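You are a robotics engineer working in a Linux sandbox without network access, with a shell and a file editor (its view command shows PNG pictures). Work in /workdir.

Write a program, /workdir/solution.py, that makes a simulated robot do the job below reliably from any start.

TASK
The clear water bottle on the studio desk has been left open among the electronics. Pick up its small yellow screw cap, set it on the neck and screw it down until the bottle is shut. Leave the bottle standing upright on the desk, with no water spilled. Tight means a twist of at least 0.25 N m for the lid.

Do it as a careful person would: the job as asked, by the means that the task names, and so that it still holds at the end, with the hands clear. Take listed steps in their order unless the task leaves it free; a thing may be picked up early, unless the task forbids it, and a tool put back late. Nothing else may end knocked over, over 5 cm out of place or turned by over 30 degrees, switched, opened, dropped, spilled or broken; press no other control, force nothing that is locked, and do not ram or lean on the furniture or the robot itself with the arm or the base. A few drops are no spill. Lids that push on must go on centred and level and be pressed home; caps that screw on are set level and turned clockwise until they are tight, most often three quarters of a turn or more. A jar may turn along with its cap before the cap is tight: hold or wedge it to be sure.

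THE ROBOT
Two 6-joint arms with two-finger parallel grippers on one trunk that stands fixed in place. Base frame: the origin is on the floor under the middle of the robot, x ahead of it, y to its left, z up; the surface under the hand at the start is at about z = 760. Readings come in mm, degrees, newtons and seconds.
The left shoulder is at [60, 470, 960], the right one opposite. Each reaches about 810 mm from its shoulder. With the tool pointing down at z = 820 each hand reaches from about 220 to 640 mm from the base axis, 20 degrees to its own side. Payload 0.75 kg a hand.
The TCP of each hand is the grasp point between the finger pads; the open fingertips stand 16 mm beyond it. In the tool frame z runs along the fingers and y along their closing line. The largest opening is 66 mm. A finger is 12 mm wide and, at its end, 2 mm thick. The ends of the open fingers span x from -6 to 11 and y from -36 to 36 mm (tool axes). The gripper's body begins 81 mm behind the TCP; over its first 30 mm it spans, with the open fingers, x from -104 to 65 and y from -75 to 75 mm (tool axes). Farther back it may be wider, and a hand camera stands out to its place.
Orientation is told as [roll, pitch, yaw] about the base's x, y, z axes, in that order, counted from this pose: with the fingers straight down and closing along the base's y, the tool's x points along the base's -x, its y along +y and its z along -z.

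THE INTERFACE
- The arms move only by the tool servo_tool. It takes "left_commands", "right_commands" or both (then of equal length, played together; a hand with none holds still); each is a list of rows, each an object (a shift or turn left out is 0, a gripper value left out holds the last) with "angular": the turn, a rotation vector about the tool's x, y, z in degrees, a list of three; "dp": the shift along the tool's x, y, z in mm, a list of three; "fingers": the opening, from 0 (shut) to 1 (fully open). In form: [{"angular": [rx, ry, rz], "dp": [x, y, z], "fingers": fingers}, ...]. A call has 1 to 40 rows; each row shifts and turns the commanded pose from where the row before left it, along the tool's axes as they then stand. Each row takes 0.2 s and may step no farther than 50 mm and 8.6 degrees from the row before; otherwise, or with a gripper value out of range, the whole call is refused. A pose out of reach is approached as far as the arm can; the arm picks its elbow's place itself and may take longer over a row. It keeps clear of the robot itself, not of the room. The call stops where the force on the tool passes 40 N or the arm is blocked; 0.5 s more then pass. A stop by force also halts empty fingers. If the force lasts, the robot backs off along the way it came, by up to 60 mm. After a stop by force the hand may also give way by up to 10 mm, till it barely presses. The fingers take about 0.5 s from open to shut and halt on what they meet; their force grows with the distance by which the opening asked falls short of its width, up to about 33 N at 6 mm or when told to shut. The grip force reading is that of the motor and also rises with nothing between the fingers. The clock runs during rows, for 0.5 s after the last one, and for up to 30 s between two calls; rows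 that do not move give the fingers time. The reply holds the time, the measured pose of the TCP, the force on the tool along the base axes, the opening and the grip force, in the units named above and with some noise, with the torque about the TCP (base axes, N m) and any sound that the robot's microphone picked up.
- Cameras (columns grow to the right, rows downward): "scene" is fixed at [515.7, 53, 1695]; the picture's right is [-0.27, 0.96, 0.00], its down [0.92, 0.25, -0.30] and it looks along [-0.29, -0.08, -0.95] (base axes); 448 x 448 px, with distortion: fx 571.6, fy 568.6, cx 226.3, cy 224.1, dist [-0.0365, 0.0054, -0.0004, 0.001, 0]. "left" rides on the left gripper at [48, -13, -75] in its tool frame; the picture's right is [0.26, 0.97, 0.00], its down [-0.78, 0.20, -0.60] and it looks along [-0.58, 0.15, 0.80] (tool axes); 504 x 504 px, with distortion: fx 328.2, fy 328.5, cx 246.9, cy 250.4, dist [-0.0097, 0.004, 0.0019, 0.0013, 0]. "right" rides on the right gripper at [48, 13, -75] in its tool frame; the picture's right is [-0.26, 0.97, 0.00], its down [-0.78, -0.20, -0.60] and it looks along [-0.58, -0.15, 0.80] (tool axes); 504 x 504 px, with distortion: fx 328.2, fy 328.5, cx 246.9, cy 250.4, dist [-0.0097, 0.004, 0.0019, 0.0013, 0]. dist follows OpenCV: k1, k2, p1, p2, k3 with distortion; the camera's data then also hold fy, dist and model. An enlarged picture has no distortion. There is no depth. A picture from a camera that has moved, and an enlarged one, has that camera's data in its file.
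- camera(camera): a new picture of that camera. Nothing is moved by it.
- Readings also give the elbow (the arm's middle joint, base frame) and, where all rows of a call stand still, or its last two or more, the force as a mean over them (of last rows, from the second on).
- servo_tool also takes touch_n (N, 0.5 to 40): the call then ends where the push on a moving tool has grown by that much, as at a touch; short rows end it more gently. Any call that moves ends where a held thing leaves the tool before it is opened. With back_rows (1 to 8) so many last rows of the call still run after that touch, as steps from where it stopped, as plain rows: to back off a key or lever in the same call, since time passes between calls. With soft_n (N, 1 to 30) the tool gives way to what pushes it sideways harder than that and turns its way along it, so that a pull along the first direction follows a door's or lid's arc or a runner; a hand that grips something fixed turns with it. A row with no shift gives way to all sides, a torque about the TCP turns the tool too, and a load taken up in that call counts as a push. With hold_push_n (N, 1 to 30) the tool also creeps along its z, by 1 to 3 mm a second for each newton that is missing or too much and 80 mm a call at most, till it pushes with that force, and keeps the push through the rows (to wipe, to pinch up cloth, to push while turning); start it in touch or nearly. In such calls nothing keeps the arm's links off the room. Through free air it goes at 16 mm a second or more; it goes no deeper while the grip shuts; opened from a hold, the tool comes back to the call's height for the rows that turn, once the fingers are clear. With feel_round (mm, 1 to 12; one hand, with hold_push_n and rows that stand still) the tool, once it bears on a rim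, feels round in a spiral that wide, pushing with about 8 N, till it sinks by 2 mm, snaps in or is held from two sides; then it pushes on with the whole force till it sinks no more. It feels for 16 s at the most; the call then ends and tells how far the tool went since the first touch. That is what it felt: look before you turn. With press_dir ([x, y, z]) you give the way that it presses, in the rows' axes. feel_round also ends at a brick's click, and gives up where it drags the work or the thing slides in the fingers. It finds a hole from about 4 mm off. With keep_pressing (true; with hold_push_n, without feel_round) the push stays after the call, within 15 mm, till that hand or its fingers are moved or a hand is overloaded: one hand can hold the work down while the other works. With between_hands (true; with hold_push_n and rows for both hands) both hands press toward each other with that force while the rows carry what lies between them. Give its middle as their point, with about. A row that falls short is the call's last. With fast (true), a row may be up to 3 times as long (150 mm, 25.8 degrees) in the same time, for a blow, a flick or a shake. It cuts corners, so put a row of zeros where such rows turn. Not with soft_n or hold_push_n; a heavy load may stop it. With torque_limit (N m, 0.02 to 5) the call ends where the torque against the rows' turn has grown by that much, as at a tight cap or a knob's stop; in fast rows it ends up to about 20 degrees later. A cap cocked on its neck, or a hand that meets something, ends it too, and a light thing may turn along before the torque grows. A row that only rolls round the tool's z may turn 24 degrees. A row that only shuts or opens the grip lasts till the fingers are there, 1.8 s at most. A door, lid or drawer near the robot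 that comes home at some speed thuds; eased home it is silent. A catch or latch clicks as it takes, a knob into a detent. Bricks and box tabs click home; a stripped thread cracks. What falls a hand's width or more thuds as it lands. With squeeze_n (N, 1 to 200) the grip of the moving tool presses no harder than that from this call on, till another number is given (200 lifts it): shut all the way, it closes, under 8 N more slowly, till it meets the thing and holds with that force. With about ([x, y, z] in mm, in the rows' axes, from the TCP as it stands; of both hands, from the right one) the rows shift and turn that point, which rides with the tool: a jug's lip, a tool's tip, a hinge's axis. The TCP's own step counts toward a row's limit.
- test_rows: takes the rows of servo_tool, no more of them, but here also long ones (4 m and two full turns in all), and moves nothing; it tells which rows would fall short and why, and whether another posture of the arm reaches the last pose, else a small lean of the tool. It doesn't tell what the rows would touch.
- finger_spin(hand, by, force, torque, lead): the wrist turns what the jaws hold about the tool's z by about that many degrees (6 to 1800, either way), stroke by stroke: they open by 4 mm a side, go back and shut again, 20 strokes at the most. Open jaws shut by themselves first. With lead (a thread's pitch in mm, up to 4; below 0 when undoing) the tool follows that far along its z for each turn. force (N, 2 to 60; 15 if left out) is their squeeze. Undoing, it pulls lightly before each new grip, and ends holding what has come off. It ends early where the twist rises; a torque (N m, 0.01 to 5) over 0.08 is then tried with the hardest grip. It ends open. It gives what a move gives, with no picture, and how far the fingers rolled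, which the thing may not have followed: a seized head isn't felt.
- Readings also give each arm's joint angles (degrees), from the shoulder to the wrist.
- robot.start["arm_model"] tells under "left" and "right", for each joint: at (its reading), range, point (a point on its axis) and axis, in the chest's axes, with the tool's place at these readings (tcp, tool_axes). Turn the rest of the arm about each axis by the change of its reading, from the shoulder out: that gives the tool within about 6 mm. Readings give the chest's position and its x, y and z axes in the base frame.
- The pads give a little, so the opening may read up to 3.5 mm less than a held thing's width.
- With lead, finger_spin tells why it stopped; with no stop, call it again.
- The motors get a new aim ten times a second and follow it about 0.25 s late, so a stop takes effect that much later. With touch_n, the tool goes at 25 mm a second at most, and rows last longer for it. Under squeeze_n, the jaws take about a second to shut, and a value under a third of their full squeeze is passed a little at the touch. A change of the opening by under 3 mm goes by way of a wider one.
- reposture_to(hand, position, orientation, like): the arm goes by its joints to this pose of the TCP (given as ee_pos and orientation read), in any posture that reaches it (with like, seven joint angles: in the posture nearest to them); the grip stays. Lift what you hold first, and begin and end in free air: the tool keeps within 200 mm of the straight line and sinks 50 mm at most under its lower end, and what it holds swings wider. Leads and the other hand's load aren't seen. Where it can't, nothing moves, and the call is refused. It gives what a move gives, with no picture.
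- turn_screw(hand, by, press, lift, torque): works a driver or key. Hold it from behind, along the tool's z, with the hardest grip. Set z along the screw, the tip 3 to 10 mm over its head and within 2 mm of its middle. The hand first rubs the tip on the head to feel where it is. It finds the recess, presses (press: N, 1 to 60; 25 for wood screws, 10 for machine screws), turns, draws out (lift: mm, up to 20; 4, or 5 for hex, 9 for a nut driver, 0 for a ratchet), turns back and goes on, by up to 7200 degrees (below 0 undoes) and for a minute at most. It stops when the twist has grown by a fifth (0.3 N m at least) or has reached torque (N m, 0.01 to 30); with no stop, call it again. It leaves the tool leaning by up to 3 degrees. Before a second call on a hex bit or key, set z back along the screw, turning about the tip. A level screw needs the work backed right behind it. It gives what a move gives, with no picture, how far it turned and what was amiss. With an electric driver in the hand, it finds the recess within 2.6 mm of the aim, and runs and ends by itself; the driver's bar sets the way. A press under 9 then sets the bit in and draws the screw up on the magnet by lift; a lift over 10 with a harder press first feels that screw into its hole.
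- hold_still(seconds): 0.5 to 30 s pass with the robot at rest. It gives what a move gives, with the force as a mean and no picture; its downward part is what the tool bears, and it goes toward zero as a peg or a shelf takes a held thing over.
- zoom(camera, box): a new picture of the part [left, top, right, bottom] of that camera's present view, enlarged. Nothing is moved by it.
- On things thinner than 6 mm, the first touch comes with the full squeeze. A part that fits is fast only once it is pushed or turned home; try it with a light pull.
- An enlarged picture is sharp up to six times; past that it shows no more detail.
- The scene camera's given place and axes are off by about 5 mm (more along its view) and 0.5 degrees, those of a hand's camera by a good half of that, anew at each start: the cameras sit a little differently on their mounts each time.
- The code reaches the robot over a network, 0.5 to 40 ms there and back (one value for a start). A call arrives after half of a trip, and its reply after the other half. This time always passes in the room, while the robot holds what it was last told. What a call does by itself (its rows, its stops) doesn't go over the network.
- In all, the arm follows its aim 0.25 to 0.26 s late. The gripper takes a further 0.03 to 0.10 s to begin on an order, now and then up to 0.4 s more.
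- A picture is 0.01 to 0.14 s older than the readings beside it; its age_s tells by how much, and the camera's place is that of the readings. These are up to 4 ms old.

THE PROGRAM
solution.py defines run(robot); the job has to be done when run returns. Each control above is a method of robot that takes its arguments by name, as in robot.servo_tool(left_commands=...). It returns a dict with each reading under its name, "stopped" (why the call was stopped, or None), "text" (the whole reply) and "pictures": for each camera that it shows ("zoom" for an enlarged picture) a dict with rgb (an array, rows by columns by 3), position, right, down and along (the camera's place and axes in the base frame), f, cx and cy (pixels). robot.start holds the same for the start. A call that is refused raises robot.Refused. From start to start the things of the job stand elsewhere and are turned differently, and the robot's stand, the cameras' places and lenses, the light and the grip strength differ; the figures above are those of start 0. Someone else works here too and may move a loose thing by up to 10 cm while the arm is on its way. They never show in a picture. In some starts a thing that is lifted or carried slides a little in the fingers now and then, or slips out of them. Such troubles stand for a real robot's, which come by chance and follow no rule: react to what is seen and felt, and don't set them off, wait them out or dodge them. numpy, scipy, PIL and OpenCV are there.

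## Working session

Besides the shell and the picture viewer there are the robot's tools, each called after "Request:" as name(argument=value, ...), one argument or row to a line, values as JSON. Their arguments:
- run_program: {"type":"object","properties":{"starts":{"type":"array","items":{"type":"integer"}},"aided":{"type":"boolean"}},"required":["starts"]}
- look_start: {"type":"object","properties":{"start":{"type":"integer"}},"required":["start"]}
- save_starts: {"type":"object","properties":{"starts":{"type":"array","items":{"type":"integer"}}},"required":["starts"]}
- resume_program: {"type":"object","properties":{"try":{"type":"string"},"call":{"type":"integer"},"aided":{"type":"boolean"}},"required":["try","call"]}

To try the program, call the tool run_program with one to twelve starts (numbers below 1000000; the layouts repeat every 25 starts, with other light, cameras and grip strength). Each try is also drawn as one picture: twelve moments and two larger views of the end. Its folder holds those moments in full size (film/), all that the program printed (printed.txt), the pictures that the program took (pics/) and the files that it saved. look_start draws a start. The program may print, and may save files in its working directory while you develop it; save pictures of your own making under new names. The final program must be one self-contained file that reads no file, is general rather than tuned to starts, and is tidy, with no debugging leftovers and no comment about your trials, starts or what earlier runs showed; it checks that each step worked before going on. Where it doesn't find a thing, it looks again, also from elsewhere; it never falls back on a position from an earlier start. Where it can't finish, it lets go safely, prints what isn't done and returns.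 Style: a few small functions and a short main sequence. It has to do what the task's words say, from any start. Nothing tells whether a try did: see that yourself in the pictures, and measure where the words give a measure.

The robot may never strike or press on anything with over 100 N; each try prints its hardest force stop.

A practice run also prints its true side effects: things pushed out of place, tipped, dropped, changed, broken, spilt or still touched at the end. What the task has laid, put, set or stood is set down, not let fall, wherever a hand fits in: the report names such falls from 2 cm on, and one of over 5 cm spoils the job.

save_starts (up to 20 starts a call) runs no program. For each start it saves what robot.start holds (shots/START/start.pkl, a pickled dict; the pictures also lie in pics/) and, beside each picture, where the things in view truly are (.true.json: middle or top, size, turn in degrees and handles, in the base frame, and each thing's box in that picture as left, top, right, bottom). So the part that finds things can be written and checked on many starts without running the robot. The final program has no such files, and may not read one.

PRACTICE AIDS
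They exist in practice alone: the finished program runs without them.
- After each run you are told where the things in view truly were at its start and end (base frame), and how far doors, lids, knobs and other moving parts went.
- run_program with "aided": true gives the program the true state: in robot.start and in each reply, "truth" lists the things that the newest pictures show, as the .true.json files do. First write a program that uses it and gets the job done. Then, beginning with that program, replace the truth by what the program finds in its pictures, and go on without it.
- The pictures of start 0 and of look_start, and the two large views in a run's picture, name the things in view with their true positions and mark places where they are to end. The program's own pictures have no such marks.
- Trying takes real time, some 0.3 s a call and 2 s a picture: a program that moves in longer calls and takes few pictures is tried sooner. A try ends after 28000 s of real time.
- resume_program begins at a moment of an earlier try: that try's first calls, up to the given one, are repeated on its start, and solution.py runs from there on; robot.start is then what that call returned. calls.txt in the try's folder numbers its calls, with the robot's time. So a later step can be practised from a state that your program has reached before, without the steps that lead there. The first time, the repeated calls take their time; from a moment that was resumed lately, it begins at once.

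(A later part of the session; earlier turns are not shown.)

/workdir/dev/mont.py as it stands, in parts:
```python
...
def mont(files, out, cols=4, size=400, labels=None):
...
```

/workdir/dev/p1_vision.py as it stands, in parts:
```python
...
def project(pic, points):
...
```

```bash
cd /workdir; ls; ls dev runs; cat dev/p1_vision.py
```

```text
dev
pics
runs
shots
solution.py
start0
dev:
base.py
col.py
e1.py
e2.py
e3.py
e4.py
e5.py
fing.py
fing2.py
hands.png
kin.py
lib0.py
m.png
mont.py
offs.npy
p1_vision.py
p2_hand.py
proxy.py
scenes.png
showfits.py
tl.py
tv.py
vis.py

runs:
003_start11
004_start7
005_start7
006_start7
007_start22
007_start7
007_start9
"""Screw the yellow cap onto the open water bottle.

The right hand picks up the cap. The left hand takes the bottle by its shoulder, stands it within the right
arm's reach and holds it while the right hand sets the cap on the neck and turns it tight. Both hands are
steered by their own cameras: by the cap, and by the yellow ring that sits under the bottle's thread.
Lengths are in mm and angles in degrees.
"""
from collections import namedtuple

import cv2
import numpy as np
from scipy.ndimage import map_coordinates
from scipy.spatial.transform import Rotation

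UP = np.array([0.0, 0.0, 1.0])
TOOL_DOWN = np.diag([-1.0, 1.0, -1.0])
DESK_Z = 760.0

# Round parts: circles (radius, height over the middle) and the height of the middle when on the desk.
Shape = namedtuple("Shape", "name circles z")
CAP = Shape("cap", ((15.4, -6.5), (15.4, 5.0), (14.9, 6.1), (13.9, 6.5)), DESK_Z + 6.5)
RING = Shape("bottle", ((15.4, -2.0), (15.4, 2.0)), DESK_Z + 197.0)
NECK_RADIUS = 14.0
NECK_HEIGHT = 16.0  # the mouth over the ring's middle

# Outline of one open finger as its hand's camera sees it (tool axes); the other is its mirror image.
FINGER = np.array([(13.0, 49.4, -14.3), (7.7, 33.2, 16.2), (-2.4, 33.0, 15.8), (-12.4, 35.7, -12.1)])
FINGER_TIP = 16.0

Seen = namedtuple("Seen", "centre axis")


class Trouble(Exception):
    """A step did not work."""


# ---------------------------------------------------------------- geometry

def unit(v):
    return v / np.linalg.norm(v, axis=-1, keepdims=True)


def turn(vector):
    return Rotation.from_rotvec(vector, degrees=True).as_matrix()


def turn_between(old, new):
    """Rotation vector (base axes) that takes one orientation to another."""
    return Rotation.from_matrix(new @ old.T).as_rotvec(degrees=True)


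def lean(axis):
    """The rotation that tips the vertical onto this axis."""
    return Rotation.align_vectors([axis], [UP])[0].as_matrix()


def angle(a, b):
    return np.degrees(np.arctan2(np.linalg.norm(np.cross(a, b)), a @ b))


def azimuth(v):
    return np.degrees(np.arctan2(v[1], v[0]))


def heading(degrees):
    return turn(UP * degrees)[:, 0]


def grid(centre, half, step):
    spans = [np.arange(-h, h + 1e-6, step) for h in np.broadcast_to(half, 3)]
    return centre + np.stack(np.meshgrid(*spans), -1).reshape(-1, 3)


# ---------------------------------------------------------------- pictures

def project(pic, points):
    d = points - pic["position"]
    depth = np.maximum(d @ pic["along"], 1.0)
    x, y = d @ pic["right"] / depth, d @ pic["down"] / depth
    k1, k2 = pic.get("dist", (0, 0))[:2]
    r2 = np.minimum(x * x + y * y, 2.0)
    bend = 1 + k1 * r2 + k2 * r2 * r2
    return np.stack([pic["cx"] + pic["f"] * x * bend, pic["cy"] + pic.get("fy", pic["f"]) * y * bend], -1)


def sample(image, pixels):
    return map_coordinates(image, [pixels[..., 1], pixels[..., 0]], order=1, mode="constant")


def in_picture(pic, pixels):
    return np.all((pixels > 3) & (pixels < np.array(pic["rgb"].shape[1::-1]) - 4), axis=-1)


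def yellowness(pic):
    r, g, b = np.moveaxis(pic["rgb"].astype(np.float32), 2, 0)
    return 2 * np.clip((np.minimum(r, g) - b) / (np.maximum(r, g) + 25), 0, 0.5)


def zoom_box(pic, points):
    """The square part of a camera's view that holds these points, at most six times enlarged."""
    size = pic["rgb"].shape[0]
    pixels = np.clip(project(pic, points), 0, size)
    half = np.clip(np.ptp(pixels, axis=0).max(), size / 6, size) / 2
    middle = np.clip((pixels.min(axis=0) + pixels.max(axis=0)) / 2, half, size - half)
    return [int(round(v)) for v in (*(middle - half), *(middle + half))]


def outline(pic, shape, centre, axis):
    """Rim points (from the centre) that make up a part's silhouette, and their outward normals in the picture."""
    sight = unit(pic["position"] - centre + 1e-3)
    side = unit(np.cross(axis, sight))
    a = np.radians(np.arange(0, 360, 3.0))[:, None]
    radial = np.cos(a) * np.cross(side, axis) + np.sin(a) * side
    points = np.vstack([r * radial + z * axis for r, z in shape.circles])
    points = points[cv2.convexHull(project(pic, centre + points).astype(np.float32), returnPoints=False)[:, 0]]
    if shape is RING:  # the clear neck bends the view of the ring's far side
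        path = points[:, None] + np.linspace(0, NECK_HEIGHT, 9)[:, None] * sight / max(sight @ axis, 0.3)
        points = points[np.linalg.norm(np.cross(path, axis), axis=2).min(axis=1) > NECK_RADIUS]
    pixels = project(pic, centre + points)
    normals = unit(project(pic, centre + points + 0.001 * np.cross(axis, points)) - pixels) @ [[0, 1], [-1, 0]]
    return points, normals * np.sign(np.sum(normals * (pixels - project(pic, centre)), axis=1))[:, None]


def search(pic, shape, places, axis=UP):
    """The place where the part's silhouette is most yellow inside and least outside, and that contrast."""
    yellow = yellowness(pic)
    places = places[in_picture(pic, project(pic, places))]
    cells = np.floor(places / 60) @ [1, 100, 10000]
    best = (None, 0.0)
    for cell in np.unique(cells):
        group = places[cells == cell]
        rim = outline(pic, shape, group.mean(axis=0), axis)[0][::3]
        sight = unit(pic["position"] - group.mean(axis=0))
        out = unit(rim - np.outer(rim @ sight, sight))

        def mean(offsets):
            return sample(yellow, project(pic, group[:, None] + offsets)).mean(axis=1)

        group = group[mean((rim - out)[::5]) > 0.03]
        if len(group):
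            band, middle = mean(rim - out), mean(0.4 * rim)
            score = (band - 0.5 * middle if shape is RING else np.minimum(band, middle)) - mean(rim + 2.5 * out)
            if score.max() > best[1]:
                best = (group[score.argmax()], score.max())
    return best


def find_edges(pic, pixels, normals, reach):
    """How far along each normal (within reach, in pixels) the yellow ends, and whether it does end there."""
    r, g, b = np.moveaxis(pic["rgb"].astype(np.float32), 2, 0)
    steps = np.linspace(-1, 1, 61) * max(reach, 3.0)
    level = sample(cv2.GaussianBlur((r + g) / 2 - b, (0, 0), 1.0), pixels[:, None] + steps[:, None] * normals[:, None])
    fall = -np.gradient(level, axis=1)
    rough = np.argmax(fall / (np.maximum(level, 0) + 40) * np.exp(-(steps / steps[-1]) ** 2), axis=1)
    offset = steps[np.argmax(fall * (np.abs(steps - steps[rough][:, None]) <= 2.5), axis=1)]
    inner, outer = (sample(yellowness(pic), pixels + (offset + gap)[:, None] * normals) for gap in (-3, 3))
    return offset, (inner - outer > 0.2) & (np.abs(offset) < steps[-1])


def fit(pic, shape, centre, axis, free_tilt=False, hidden=None):
    """Pull a part's outline onto the edge of the yellow. Gives its pose and the share of the outline that fits."""
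    for reach in (3.0, 3.0, 2.5, 2.0, 1.5, 1.0, 0.8, 0.6, 0.6):
        scale = pic["f"] / max((centre - pic["position"]) @ pic["along"], 30)
        points, normals = outline(pic, shape, centre, axis)
        pixels = project(pic, centre + points)
        shown = in_picture(pic, pixels) & (True if hidden is None else sample(hidden, pixels) == 0)
        offset, sharp = find_edges(pic, pixels, normals, reach * scale)
        offset, sharp = offset / scale, sharp & shown
        tilts = lean(axis).T[:2 if free_tilt else 0]
        moves = [*np.eye(3), *(np.radians(np.cross(t, points)) for t in tilts)]
        slopes = np.stack([np.sum((project(pic, centre + points + 0.01 * m) - pixels) * normals, axis=1)
                           for m in moves], axis=1) / (0.01 * scale)
        step = np.zeros(len(moves))
        for width in (1.0, 0.5, 0.3, 0.3):
            weighted = slopes.T * sharp / (1 + ((offset - slopes @ step) / (width * reach)) ** 2) ** 2
            step = np.linalg.solve(weighted @ slopes + 0.01 * reach * np.eye(len(moves)), weighted @ offset)
        centre, axis = centre + step[:3], turn(step[3:] @ tilts) @ axis
    fits = sharp & (np.abs(offset - slopes @ step) < max(0.35, 1 / scale))
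    return Seen(centre, axis), fits.sum() / max(shown.sum(), 35)


def mount_error(pic):
    """How far a hand's camera sits from its given place, told by its open fingers (pic in tool axes)."""
    light = cv2.GaussianBlur(np.log(pic["rgb"].astype(np.float32).sum(axis=2) + 30), (0, 0), 1.0)
    corners = np.array([FINGER, (FINGER * [1, -1, 1])[::-1]])
    starts, runs = corners[:, :-1].reshape(-1, 1, 3), np.diff(corners, axis=1).reshape(-1, 1, 3)
    points = starts + runs * np.linspace(0.05, 0.95, 12)[:, None]
    normals = unit(project(pic, points + 0.01 * runs) - project(pic, points)) @ [[0, 1], [-1, 0]]
    error = np.zeros(3)
    for half, step, gap, limit in ((10, 1.0, 2.0, 0.3), (1.6, 0.2, 0.7, 0.6)):
        errors = grid(error, half, step)
        pixels = project(pic, points - errors[:, None, None])
        contrast = sample(light, pixels + gap * normals) - sample(light, pixels - gap * normals)
        error = errors[np.clip(contrast, -limit, limit).mean(axis=(1, 2)).argmax()]
    return error
```

```bash
cd /workdir; cat dev/p2_hand.py; cat dev/proxy.py; cat dev/showfits.py; cat dev/e5.py; cat dev/tl.py; cat dev/mont.py
```

```text
# ---------------------------------------------------------------- one arm with its camera

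class Hand:
    """Poses are in the frame of this arm's own readings, which lies some degrees off the true one."""

    JOINTS = [0, 1, 3, 4, 5, 6]
    NUDGE = np.array([0.07, 0.5, 0.14, 0.14, 0.14, 0.14])  # least change of aim for a joint that sticks

    def __init__(self, robot, side):
        self.robot, self.side = robot, side
        model, chest = robot.start["arm_model"][side], np.array(robot.start["chest axes"]).T
        origin = np.array(robot.start["chest position"])
        self.home, self.limits = np.array(model["at"])[self.JOINTS], np.array(model["range"])[self.JOINTS]
        self.pivots = np.array(model["point"])[self.JOINTS] @ chest.T + origin
        self.axes = unit(np.array(model["axis"])[self.JOINTS] @ chest.T)
        self.home_pose = chest @ model["tcp"] + origin, chest @ np.array(model["tool_axes"]).T
        self.shoulder = self.pivots[1]
        self.read(robot.start, anew=True)
        pic = robot.start["pictures"][side]
        self.lens = {**pic, **{k: self.rotation.T @ pic[k] for k in ("right", "down", "along")},
                     "position": self.to_tool(pic["position"])}
        self.lens["position"] = self.lens["position"] + mount_error(self.lens)

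    def read(self, reply, anew=False):
        """Take over a reply's readings; with anew, the commanded pose is no longer known any better than they."""
        side = self.side
        self.position = np.array(reply[side + "_ee_pos"], float)
        self.rotation = Rotation.from_euler("xyz", reply[side + "_orientation"], degrees=True).as_matrix() @ TOOL_DOWN
        self.joints = np.array(reply[side + "_joint angles"])[self.JOINTS]
        self.width = reply[side + "_width"]
        if anew:
            self.aim, self.aim_rotation = self.position, self.rotation
        return reply

    def to_tool(self, point):
        return (point - self.position) @ self.rotation

    def to_base(self, point):
        return self.position + self.rotation @ point

    def kinematics(self, joints):
        """The tool's place, its orientation and the Jacobian (mm and degrees per degree)."""
        rotation, shift, axes, pivots = np.eye(3), np.zeros(3), [], []
        for axis, pivot, change in zip(self.axes, self.pivots, joints - self.home):
            axes.append(rotation @ axis)
            pivots.append(rotation @ pivot + shift)
            rotation = rotation @ turn(axis * change)
            shift = pivots[-1] - rotation @ pivot
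        position = rotation @ self.home_pose[0] + shift
        jacobian = np.vstack([np.radians(np.cross(axes, position - pivots)).T, np.transpose(axes)])
        return position, rotation @ self.home_pose[1], jacobian

    def posture(self, position, rotation, like):
        """Joint angles near these that reach a pose well inside the joints' ranges, or None."""
        joints = np.array(like, float)
        for _ in range(40):
            here, turned, jacobian = self.kinematics(joints)
            error = np.r_[position - here, turn_between(turned, rotation)]
            if np.abs(error).max() < 0.05:
                joints = (joints + 180) % 360 - 180
                inside = np.all(joints > self.limits[:, 0] + 5) and np.all(joints < self.limits[:, 1] - 5)
                return joints if inside else None
            change = np.linalg.solve(jacobian.T @ jacobian + 1e-3 * np.eye(6), jacobian.T @ error)
            joints += change * min(1, 20 / np.abs(change).max())
        return None

    def servo(self, rows, **options):
        reply = self.robot.servo_tool(**{self.side + "_commands": rows}, **options)
        return self.read(reply, anew=bool(reply["stopped"]) or "out of reach" in reply["text"] or "hold_push_n" in options)

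    def shift(self, shift=(0, 0, 0), twist=(0, 0, 0), step=30.0, **options):
        """Shift and turn the commanded pose (base axes) in even rows. Tells why it stopped short, if it did."""
        shift, twist = np.array(shift, float), np.array(twist, float)
        count = int(np.clip(np.ceil(max(np.linalg.norm(shift) / step, np.linalg.norm(twist) / 8)), 1, 40))
        rows = []
        for _ in range(count):
            rows.append({"dp": (shift @ self.aim_rotation / count).tolist(),
                         "angular": (twist @ self.aim_rotation / count).tolist()})
            self.aim_rotation = turn(twist / count) @ self.aim_rotation
        self.aim = self.aim + shift
        return self.servo(rows, **options)["stopped"]

    def move(self, position, rotation=None, **options):
        """A straight move through free air."""
        twist = np.zeros(3) if rotation is None else turn_between(self.aim_rotation, rotation)
        stopped = self.shift(position - self.aim, twist, **options)
        if stopped:
            raise Trouble(f"the {self.side} hand was held up: {stopped}")

    def settle(self, position, rotation, within=(1.0, 1.0, 2.0), degrees=1.0, fine=False):
        """Work off the joints' friction till the tool reads within so much (tool axes) of a pose.

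        The shoulder sticks worst; small errors, and with fine all errors, are left to the other joints.
        """
        asked = before = np.zeros(6)
        weights = np.array([1, 1, 1, 0.3, 0.3, 0.3])
        for _ in range(16):
            error = np.r_[position - self.position, turn_between(self.rotation, rotation)]
            if np.all(np.abs(error[:3] @ rotation) <= within) and (fine or np.linalg.norm(error[3:]) <= degrees):
                return True
            jacobian = self.kinematics(self.joints)[2]
            change = np.linalg.lstsq(jacobian, error, rcond=1e-3)[0]
            if fine or abs(change[1]) < 0.4 * degrees:
                change = np.linalg.lstsq(weights[:, None] * jacobian * [1, 0, 1, 1, 1, 1], weights * error, rcond=1e-3)[0]
            stuck = (change * asked > 0) & (np.abs(change) > 0.7 * np.abs(before)) & (np.abs(change) > 0.4 * self.NUDGE)
            before = change
            asked = np.where(stuck, np.sign(change) * np.maximum(np.abs(change), self.NUDGE), change)
            self.shift(*np.split(jacobian @ asked, 2), step=10)
        return False

    def grip(self, opening, squeeze=200):
        self.servo([{"fingers": opening / 66}, {}, {}], squeeze_n=squeeze)
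        return self.width

    def swing(self, position, rotation, like):
        """Go by the joints to a pose, in the posture nearest to these angles."""
        joints = self.posture(position, rotation, like)
        if joints is None:
            raise Trouble(f"the {self.side} arm can't reach its place")
        orientation = Rotation.from_matrix(rotation @ TOOL_DOWN).as_euler("xyz", degrees=True)
        self.read(self.robot.reposture_to(hand=self.side, position=position.tolist(), orientation=orientation.tolist(),
                                          like=np.insert(joints, 2, 0).tolist()), anew=True)

    def picture(self, around, half):
        """An enlarged picture of the space around a point."""
        pose = {k: self.rotation @ self.lens[k] for k in ("right", "down", "along")}
        pose["position"] = self.to_base(self.lens["position"])
        corners = around + half * np.array([pose["right"], -pose["right"], pose["down"], -pose["down"]])
        reply = self.robot.zoom(camera=self.side, box=zoom_box({**self.lens, **pose}, corners))
        return {**reply["pictures"]["zoom"], **pose}

    def look(self, shape, guess, spread, axis=UP, free_tilt=False):
        """Measure a part that should lie within spread of a guess. Gives None if it isn't there."""
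        pic = self.picture(guess, spread + 22)
        centre, contrast = search(pic, shape, grid(guess, spread, 2.0 + spread / 60), axis)
        if contrast < 0.25:
            return None
        seen, share = fit(pic, shape, centre, axis, free_tilt)
        return seen if share > 0.7 and angle(seen.axis, axis) < 15 else None



# ---- development logging only ----
import pickle as _pk, sys as _sys, traceback as _tb
np.set_printoptions(precision=1, suppress=True, linewidth=220)
_LOG = []; _NOTES = []; _FITS = []; _LAST = {}
def note(*a):
    _NOTES.append('[%d t%.0f] ' % (len(_LOG) - 1, _LAST.get('time', 0)) + ' '.join(('%.2f' % x if isinstance(x, float) else str(x)) for x in a))
def _truth():
    return ' '.join('%s %s tilt%s yaw%s foot%s' % (n[:3], t['centre'], t['tilt'], t['yaw'], t['foot_top_z'][0]) for n, t in _LAST.get('things', {}).items())
class _Proxy:
    def __init__(s, robot):
        s._r = robot; s.start = robot.start; s.Refused = robot.Refused; _LOG.append(('start', {}, robot.start))
    def __getattr__(s, name):
        f = getattr(s._r, name)
        def call(**k):
            r = f(**k); _LOG.append((name, k, r))
            if 'time' in r: _LAST['time'] = r['time']
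            if 'truth' in r: _LAST['things'] = {t['name']: t for t in r['truth'] if t['name'] in ('lid', 'water bottle')}
            if 'time' in r:
                extra = [l[:260] for l in r['text'].split('\n') if not l.startswith(('time', 'left_', 'right_', 'chest', 'right joints', 'left joints'))]
                if extra: note('   TEXT', name, extra)
            return r
        return call
_fit = fit
def fit(pic, shape, *a, **k):
    seen, share = _fit(pic, shape, *a, **k)
    _FITS.append(dict(call=len(_LOG) - 1, pic=pic, shape=shape.name, guess=a[0], centre=seen.centre, axis=seen.axis, share=share, k=k))
    note('  fit', _sys._getframe(2).f_code.co_name, shape.name, seen.centre, 'tilt', np.degrees(seen.axis[:2]), 'share', float(share), 'view %.0f' % angle(pic['position'] - seen.centre, seen.axis), '|', _truth())
    return seen, share
_settle = Hand.settle
def _s(self, p, R, *a, **k):
    n = len(_LOG); ok = _settle(self, p, R, *a, **k)
    note('  settle', self.side, ok, len(_LOG) - n, 'err', (p - self.position) @ R, turn_between(self.rotation, R), 'at', self.position, 'q', self.joints); return ok
Hand.settle = _s
_grip = Hand.grip
def _g(self, *a, **k):
    w = _grip(self, *a, **k); note('  grip', self.side, a, k, w, 'force', _LOG[-1][2][self.side + '_gripper_force']); return w
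Hand.grip = _g
_run = run
def run(robot):
    try:
        _run(_Proxy(robot))
    except BaseException:
        note(_tb.format_exc()); raise
    finally:
        _pk.dump(_LOG, open('calls.pkl', 'wb')); _pk.dump(_FITS, open('fits.pkl', 'wb')); open('notes.txt', 'w').write('\n'.join(_NOTES) + '\n')
import pickle,sys
sys.path.insert(0,'/workdir/dev')
import p1_vision as V
from p1_vision import *
from mont import mont
def draw(f,crop=True):
    pic=f['pic']; sh=CAP if f['shape']=='cap' else RING
    im=cv2.resize(pic['rgb'][:,:,::-1].copy(),None,fx=2,fy=2)
    P,n=outline(pic,sh,f['centre'],f['axis']); px=project(pic,f['centre']+P)
    for p in px: cv2.circle(im,tuple(int(x) for x in p*2+0.5),2,(255,0,0),-1)
    if not crop: return im
    c=project(pic,f['centre'])*2; h=int(np.ptp(px,axis=0).max()*1.7)
    return cv2.getRectSubPix(im,(2*h,2*h),tuple(c))
if __name__=='__main__':
    F=pickle.load(open(sys.argv[1]+'/fits.pkl','rb')); a=int(sys.argv[2]) if len(sys.argv)>2 else 0; b=int(sys.argv[3]) if len(sys.argv)>3 else 9999
    F=[f for f in F if a<=f['call']<=b]
    n=len(F); cols=6 if n>8 else min(4,n)
    mont([draw(f,len(sys.argv)<5) for f in F],'/workdir/dev/m.png',cols,270 if n>8 else 400,['%d %.2f'%(f['call'],f['share']) for f in F])
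def run(robot):
    scene=robot.start['pictures']['scene']
    for shape in (CAP,RING):
        c=np.array([430,-50,shape.z])
        r=robot.zoom(camera='scene',box=zoom_box(scene,grid(c,(180,260,0),20)))
import pickle,sys,numpy as np
np.set_printoptions(precision=2, suppress=True, linewidth=200)
log=pickle.load(open(sys.argv[1]+'/calls.pkl','rb'))
side=sys.argv[2]
a=int(sys.argv[3]) if len(sys.argv)>3 else 0; b=int(sys.argv[4]) if len(sys.argv)>4 else 9999
for i,(n,k,r) in enumerate(log):
    if not a<=i<=b: continue
    if side+'_ee_pos' in r:
        rows=k.get(side+'_commands',[])
        print(i,n,len(rows),{x:y for x,y in k.items() if 'commands' not in x},r['time'],r[side+'_ee_pos'],r[side+'_orientation'],'q',r[side+'_joint angles'],'w',r[side+'_width'],'F',r[side+'_force'],'Tz',r[side+'_wrist_torque'][2],r['stopped'] or '',[l for l in r['text'].split('\n') if not l.startswith(('time','left_','right_','chest','right joints','left joints'))])
import sys, cv2, numpy as np
def mont(files, out, cols=4, size=400, labels=None):
    ims=[]
    for i,f in enumerate(files):
        im=cv2.imread(f) if isinstance(f,str) else f
        im=cv2.resize(im,(size,int(size*im.shape[0]/im.shape[1])),interpolation=cv2.INTER_AREA if im.shape[1]>size else cv2.INTER_CUBIC)
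        c=np.zeros((size,size,3),np.uint8); c[:min(size,im.shape[0])]=im[:size]
        lab=labels[i] if labels else ('/'.join(f.split('/')[-3::2]) if isinstance(f,str) else str(i))
        cv2.putText(c,lab,(4,14),0,0.45,(0,255,0),1)
        ims.append(c)
    while len(ims)%cols: ims.append(np.zeros_like(ims[0]))
    cv2.imwrite(out,np.vstack([np.hstack(ims[i:i+cols]) for i in range(0,len(ims),cols)]))
if __name__=='__main__':
    mont(sys.argv[4:],sys.argv[1],int(sys.argv[2]),int(sys.argv[3]))
```

View /workdir/start0/pics/000_scene.png

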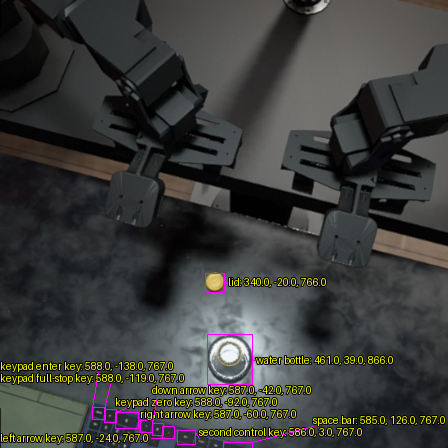

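```bash
cd /workdir; cat dev/e4.py; cat dev/lib0.py | head -120; python3 - <<'E'
import pickle,json,numpy as np
for s in range(25):
    st=pickle.load(open(f'shots/{s}/start.pkl','rb'))
    t=json.load(open(f'shots/{s}/pics/000_scene.true.json'))
    t=t if isinstance(t,list) else t.get('things',t)
    d={x['name']:x for x in t}
    print(s,d['water bottle']['centre'],d['lid']['centre'],[ (n,d[n]['centre']) for n in d if n not in('water bottle','lid') and np.hypot(d[n]['centre'][0]-400,d[n]['centre'][1]+80)<300])
E
```

```text
import warnings; warnings.simplefilter('ignore')
def run(robot):
    L,R=Arm(robot,'left'),Arm(robot,'right')
    KL,KR=Kin(robot.start,'left'),Kin(robot.start,'right')
    b=np.array(truth(robot.start,'water bottle')['centre']); c=np.array(truth(robot.start,'lid')['centre'])
    ring=np.r_[b[:2],957]
    def side(xy):
        az=np.degrees(np.arctan2(xy[1]-470,xy[0]-60))-20; u=rotz(az)[:,0]
        return u,np.array([[0,0,1.],np.cross(u,[0,0,1]),u]).T
    u,RL=side(b)
    L.goto([330,300,1090],DOWN)
    p=np.r_[b[:2],1060]-u*130
    for g in ([50,0,130,20,-50,165],[50,0,130,-20,-50,-165],[50,0,130,160,50,0],[50,0,130,-160,50,0]):
        q=KL.ik(p,RL,g); print(g,q)
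    for g in (165,-165):
        q=KL.ik(p,RL,[50,0,130,0,-50,g])
        if abs(q[5])<175: break
    L.take(robot.reposture_to(hand='left',position=(p).tolist(),orientation=rpy(RL).tolist(),like=np.insert(q,2,0).tolist())); L.cp,L.cR=p,RL; L.show('rep')
    for back,z in ((100,1010),(50,975),(45,935)):
        L.goto(np.r_[b[:2],z]-u*back); L.show(); closeup(robot,L,ring,45,'Lring')
    snap(robot,'left','Lfull')
    L.goto(np.r_[b[:2],935]-u*130)
    v=b[:2]-[60,-470]; az=np.degrees(np.arctan2(v[1],v[0])); v=rotz(az)[:,0]; RR=rotz(az)@DOWN
    R.goto(np.r_[np.array([60,-470])+v[:2]*430,1080],RR)
    R.goto(np.r_[np.array([60,-470])+v[:2]*490,1040],RR); R.show(); closeup(robot,R,ring,45,'Rring'); snap(robot,'right','Rfull')
    v=c[:2]-[60,-470]; az=np.degrees(np.arctan2(v[1],v[0])); v=rotz(az)[:,0]; RR=rotz(az)@DOWN
    R.goto(np.r_[c[:2],1050]-v*130,RR)
    for back,z in ((130,900),(110,810),(70,810)):
        R.goto(np.r_[c[:2],z]-v*back,RR); R.show(); closeup(robot,R,c,40,'Rcap')
    snap(robot,'right','Rfull')
    snap(robot,'scene','s')
import numpy as np, pickle, cv2
from scipy.spatial.transform import Rotation as Rot
np.set_printoptions(precision=2, suppress=True, linewidth=160)
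DOWN=np.diag([-1.,1.,-1.])
def rotz(a): return Rot.from_euler('z',a,degrees=True).as_matrix()
def rv(R): return Rot.from_matrix(R).as_rotvec(degrees=True)
def mat(v): return Rot.from_rotvec(v,degrees=True).as_matrix()
def rpy(R): return Rot.from_matrix(R@DOWN).as_euler('xyz',degrees=True)
LOG=[]
class Arm:
    def __init__(s,robot,side):
        s.robot=robot; s.side=side; s.take(robot.start); s.cp,s.cR=s.p.copy(),s.R.copy()
    def take(s,r):
        s.r=r; s.p=np.array(r[s.side+'_ee_pos']); s.R=Rot.from_euler('xyz',r[s.side+'_orientation'],degrees=True).as_matrix()@DOWN
        s.q=np.array(r[s.side+'_joint angles']); s.w=r[s.side+'_width']; s.F=np.array(r[s.side+'_force']); s.T=np.array(r[s.side+'_wrist_torque'])
        return r
    def rows(s,rows,**k):
        return s.take(s.robot.servo_tool(**{s.side+'_commands':rows},**k))
    def shift(s,d,turn=np.eye(3),step=30,settle=2,**k):
        w=rv(turn); n=int(max(1,np.ceil(np.linalg.norm(d)/step),np.ceil(np.linalg.norm(w)/8)))
        rows=[];R=s.cR.copy()
        for i in range(n):
            rows.append({'dp':(R.T@d/n).tolist(),'angular':(R.T@w/n).tolist()}); R=mat(w/n)@R
        s.cp=s.cp+d; s.cR=R
        return s.rows(rows+[{}]*settle,**k)
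    def goto(s,p,R=None,**k):
        R=s.cR if R is None else R
        return s.shift(np.array(p)-s.cp,R@s.cR.T,**k)
    def show(s,tag=''):
        print(tag,s.side,'t',s.r['time'],'p',s.p,'p-cmd',s.p-s.cp,'rot-cmd',rv(s.R@s.cR.T),'q',s.q,'w',s.w,'F',s.F,'T',s.T,s.r['stopped'] or '')
def truth(r,name):
    for t in r.get('truth',[]):
        if t['name']==name: return t
def snap(robot,cam,tag,box=None):
    r=robot.camera(camera=cam) if box is None else robot.zoom(camera=cam,box=[int(b) for b in box])
    p=r['pictures'][cam if box is None else 'zoom']
    LOG.append(dict(tag=tag,cam=cam,pic=p,truth=[t for t in r.get('truth',[]) if 'size' in t]))
    pickle.dump(LOG,open('log.pkl','wb'))
    return p,r
def project(pic,P):
    d=np.atleast_2d(P)-pic['position']; z=d@pic['along']
    return np.c_[pic['cx']+pic['f']*(d@pic['right'])/z, pic['cy']+pic['f']*(d@pic['down'])/z], z
def campic(A,start):
    s=A.side; R0=Rot.from_euler('xyz',start[s+'_orientation'],degrees=True).as_matrix()@DOWN; p=dict(start['pictures'][s]); M=A.R@R0.T
    p['position']=A.p+M@(p['position']-start[s+'_ee_pos'])
    for k in('right','down','along'): p[k]=M@p[k]
    return p
def closeup(robot,A,P,half,tag):
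    p=campic(A,robot.start); uv,z=project(p,P); h=max(42,p['f']*half/z[0]); c=np.clip(uv[0],h,504-h)
    return snap(robot,A.side,tag,np.r_[c-h,c+h])
0 [461.0, 39.0, 866.0] [340.0, -20.0, 766.0] [('right arrow key', [587.0, -60.0, 767.0]), ('keypad zero key', [588.0, -92.0, 767.0]), ('down arrow key', [587.0, -42.0, 767.0]), ('left arrow key', [587.0, -24.0, 767.0]), ('keypad full-stop key', [588.0, -119.0, 767.0]), ('keypad enter key', [588.0, -138.0, 767.0]), ('second control key', [586.0, 3.0, 767.0]), ('space bar', [585.0, 126.0, 767.0])]
1 [354.0, 50.0, 866.0] [340.0, -20.0, 766.0] [('right arrow key', [587.0, -60.0, 767.0]), ('keypad zero key', [588.0, -92.0, 767.0]), ('down arrow key', [587.0, -42.0, 767.0]), ('left arrow key', [587.0, -24.0, 767.0]), ('keypad full-stop key', [588.0, -119.0, 767.0]), ('keypad enter key', [588.0, -137.0, 767.0]), ('second control key', [586.0, 4.0, 767.0]), ('menu key', [586.0, 29.0, 767.0]), ('keypad one key', [606.0, -83.0, 767.0]), ('up arrow key', [605.0, -42.0, 767.0]), ('keypad two key', [606.0, -101.0, 767.0]), ('keypad three key', [606.0, -119.0, 767.0])]
2 [365.0, 62.0, 866.0] [440.0, -120.0, 766.0] []
3 [438.0, 72.0, 866.0] [490.0, -170.0, 766.0] []
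4 [440.0, 47.0, 866.0] [390.0, -70.0, 766.0] []
5 [415.0, -27.0, 866.0] [340.0, -70.0, 766.0] [('keypad full-stop key', [588.0, -169.0, 767.0]), ('keypad zero key', [588.0, -142.0, 767.0]), ('keypad enter key', [588.0, -187.0, 767.0]), ('right arrow key', [587.0, -110.0, 767.0]), ('down arrow key', [587.0, -92.0, 767.0]), ('left arrow key', [587.0, -74.0, 767.0]), ('keypad two key', [606.0, -151.0, 767.0]), ('keypad three key', [606.0, -169.0, 767.0]), ('keypad one key', [606.0, -133.0, 767.0]), ('keypad tab key', [606.0, -187.0, 767.0]), ('second control key', [586.0, -46.0, 767.0]), ('up arrow key', [605.0, -92.0, 767.0]), ('menu key', [586.0, -21.0, 767.0]), ('space bar', [585.0, 76.0, 767.0])]
6 [427.0, 29.0, 866.0] [340.0, -120.0, 766.0] [('alt key', [583.0, 101.0, 767.0]), ('fn key', [583.0, 124.0, 767.0]), ('control key', [583.0, 149.0, 767.0])]
7 [448.0, 29.0, 866.0] [490.0, -170.0, 766.0] []
8 [367.0, 44.0, 866.0] [440.0, -120.0, 766.0] []
9 [481.0, 73.0, 866.0] [340.0, -120.0, 766.0] [('right arrow key', [587.0, -160.0, 767.0]), ('down arrow key', [587.0, -142.0, 767.0]), ('keypad zero key', [588.0, -192.0, 767.0]), ('left arrow key', [587.0, -124.0, 767.0]), ('keypad full-stop key', [588.0, -219.0, 767.0]), ('second control key', [586.0, -96.0, 767.0]), ('keypad enter key', [588.0, -237.0, 767.0]), ('menu key', [586.0, -71.0, 767.0]), ('up arrow key', [605.0, -142.0, 767.0]), ('keypad one key', [606.0, -183.0, 767.0])]
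10 [402.0, 42.0, 866.0] [490.0, -70.0, 766.0] []
11 [415.0, 24.0, 866.0] [340.0, -20.0, 766.0] [('keypad zero key', [588.0, -92.0, 767.0]), ('right arrow key', [587.0, -60.0, 767.0]), ('keypad full-stop key', [588.0, -119.0, 767.0]), ('down arrow key', [587.0, -42.0, 767.0]), ('keypad enter key', [588.0, -137.0, 767.0]), ('left arrow key', [587.0, -24.0, 767.0]), ('second control key', [586.0, 4.0, 767.0])]
12 [399.0, 15.0, 866.0] [340.0, -120.0, 766.0] [('alt key', [583.0, 101.0, 767.0]), ('fn key', [583.0, 124.0, 767.0]), ('space bar', [585.0, 26.0, 767.0]), ('control key', [583.0, 149.0, 767.0]), ('letter c key', [602.0, 77.0, 767.0]), ('letter x key', [602.0, 95.0, 767.0]), ('letter v key', [602.0, 59.0, 767.0]), ('letter z key', [601.0, 113.0, 767.0]), ('letter b key', [603.0, 40.0, 767.0]), ('letter n key', [603.0, 22.0, 767.0])]
13 [505.0, 96.0, 866.0] [340.0, -20.0, 766.0] [('space bar', [585.0, 126.0, 767.0]), ('letter b key', [603.0, 140.0, 767.0])]
14 [356.0, 49.0, 866.0] [440.0, -120.0, 766.0] []
15 [369.0, 10.0, 866.0] [390.0, -120.0, 766.0] []
16 [405.0, 44.0, 866.0] [490.0, -70.0, 766.0] []
17 [350.0, 82.0, 866.0] [440.0, -120.0, 766.0] []
18 [338.0, 84.0, 866.0] [340.0, -120.0, 766.0] [('control key', [583.0, 149.0, 767.0]), ('fn key', [583.0, 124.0, 767.0]), ('alt key', [583.0, 101.0, 767.0]), ('letter z key', [601.0, 113.0, 767.0]), ('letter x key', [602.0, 95.0, 767.0]), ('letter c key', [602.0, 77.0, 767.0]), ('space bar', [585.0, 26.0, 767.0]), ('letter v key', [602.0, 59.0, 767.0]), ('letter a key', [620.0, 122.0, 768.0]), ('letter s key', [620.0, 104.0, 768.0]), ('letter b key', [603.0, 40.0, 767.0]), ('letter d key', [620.0, 86.0, 768.0])]
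19 [442.0, 83.0, 866.0] [490.0, -170.0, 766.0] []
20 [408.0, 58.0, 866.0] [340.0, -70.0, 766.0] [('down arrow key', [587.0, -92.0, 767.0]), ('right arrow key', [587.0, -110.0, 767.0]), ('left arrow key', [587.0, -74.0, 767.0]), ('keypad zero key', [588.0, -142.0, 767.0]), ('second control key', [586.0, -47.0, 767.0]), ('keypad full-stop key', [588.0, -169.0, 767.0]), ('menu key', [586.0, -22.0, 767.0]), ('keypad enter key', [588.0, -188.0, 767.0])]
21 [343.0, 68.0, 866.0] [440.0, -20.0, 766.0] []
22 [488.0, 26.0, 866.0] [340.0, -20.0, 766.0] [('keypad enter key', [588.0, -138.0, 767.0]), ('keypad full-stop key', [588.0, -119.0, 767.0]), ('keypad zero key', [588.0, -92.0, 767.0]), ('right arrow key', [587.0, -60.0, 767.0]), ('keypad tab key', [606.0, -137.0, 767.0]), ('keypad three key', [606.0, -119.0, 767.0]), ('keypad two key', [606.0, -101.0, 767.0]), ('down arrow key', [587.0, -42.0, 767.0]), ('keypad one key', [606.0, -83.0, 767.0]), ('left arrow key', [587.0, -24.0, 767.0]), ('keypad equals key', [625.0, -137.0, 768.0]), ('keypad six key', [624.0, -119.0, 768.0]), ('up arrow key', [605.0, -42.0, 767.0])]
23 [383.0, 53.0, 866.0] [440.0, -20.0, 766.0] []
24 [397.0, 19.0, 866.0] [440.0, -220.0, 766.0] []
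```

```bash
cd /workdir; python3 - <<'E'
import pickle,json,numpy as np,cv2,sys
sys.path.insert(0,'dev')
from p1_vision import *
from mont import mont
ims=[]
for s in range(25):
    st=pickle.load(open(f'shots/{s}/start.pkl','rb')); pic=st['pictures']['scene']
    xs,ys=np.meshgrid(np.arange(750,150,-2.),np.arange(300,-300,-2.),indexing='ij')
    px=project(pic,np.stack([xs,ys,0*xs+760],-1))
    im=cv2.remap(pic['rgb'][:,:,::-1].copy(),px[...,0].astype('f'),px[...,1].astype('f'),cv2.INTER_LINEAR)
    im=(255*(im/255.)**0.7).astype('u1')
    for x in (300,400,500): cv2.line(im,(0,(750-x)//2),(12,(750-x)//2),(0,0,255),1)
    cv2.line(im,(150,288),(150,300),(0,0,255),1)
    ims.append(im)
mont(ims,'dev/m.png',5,300)
E
```

```text
(no output)
```

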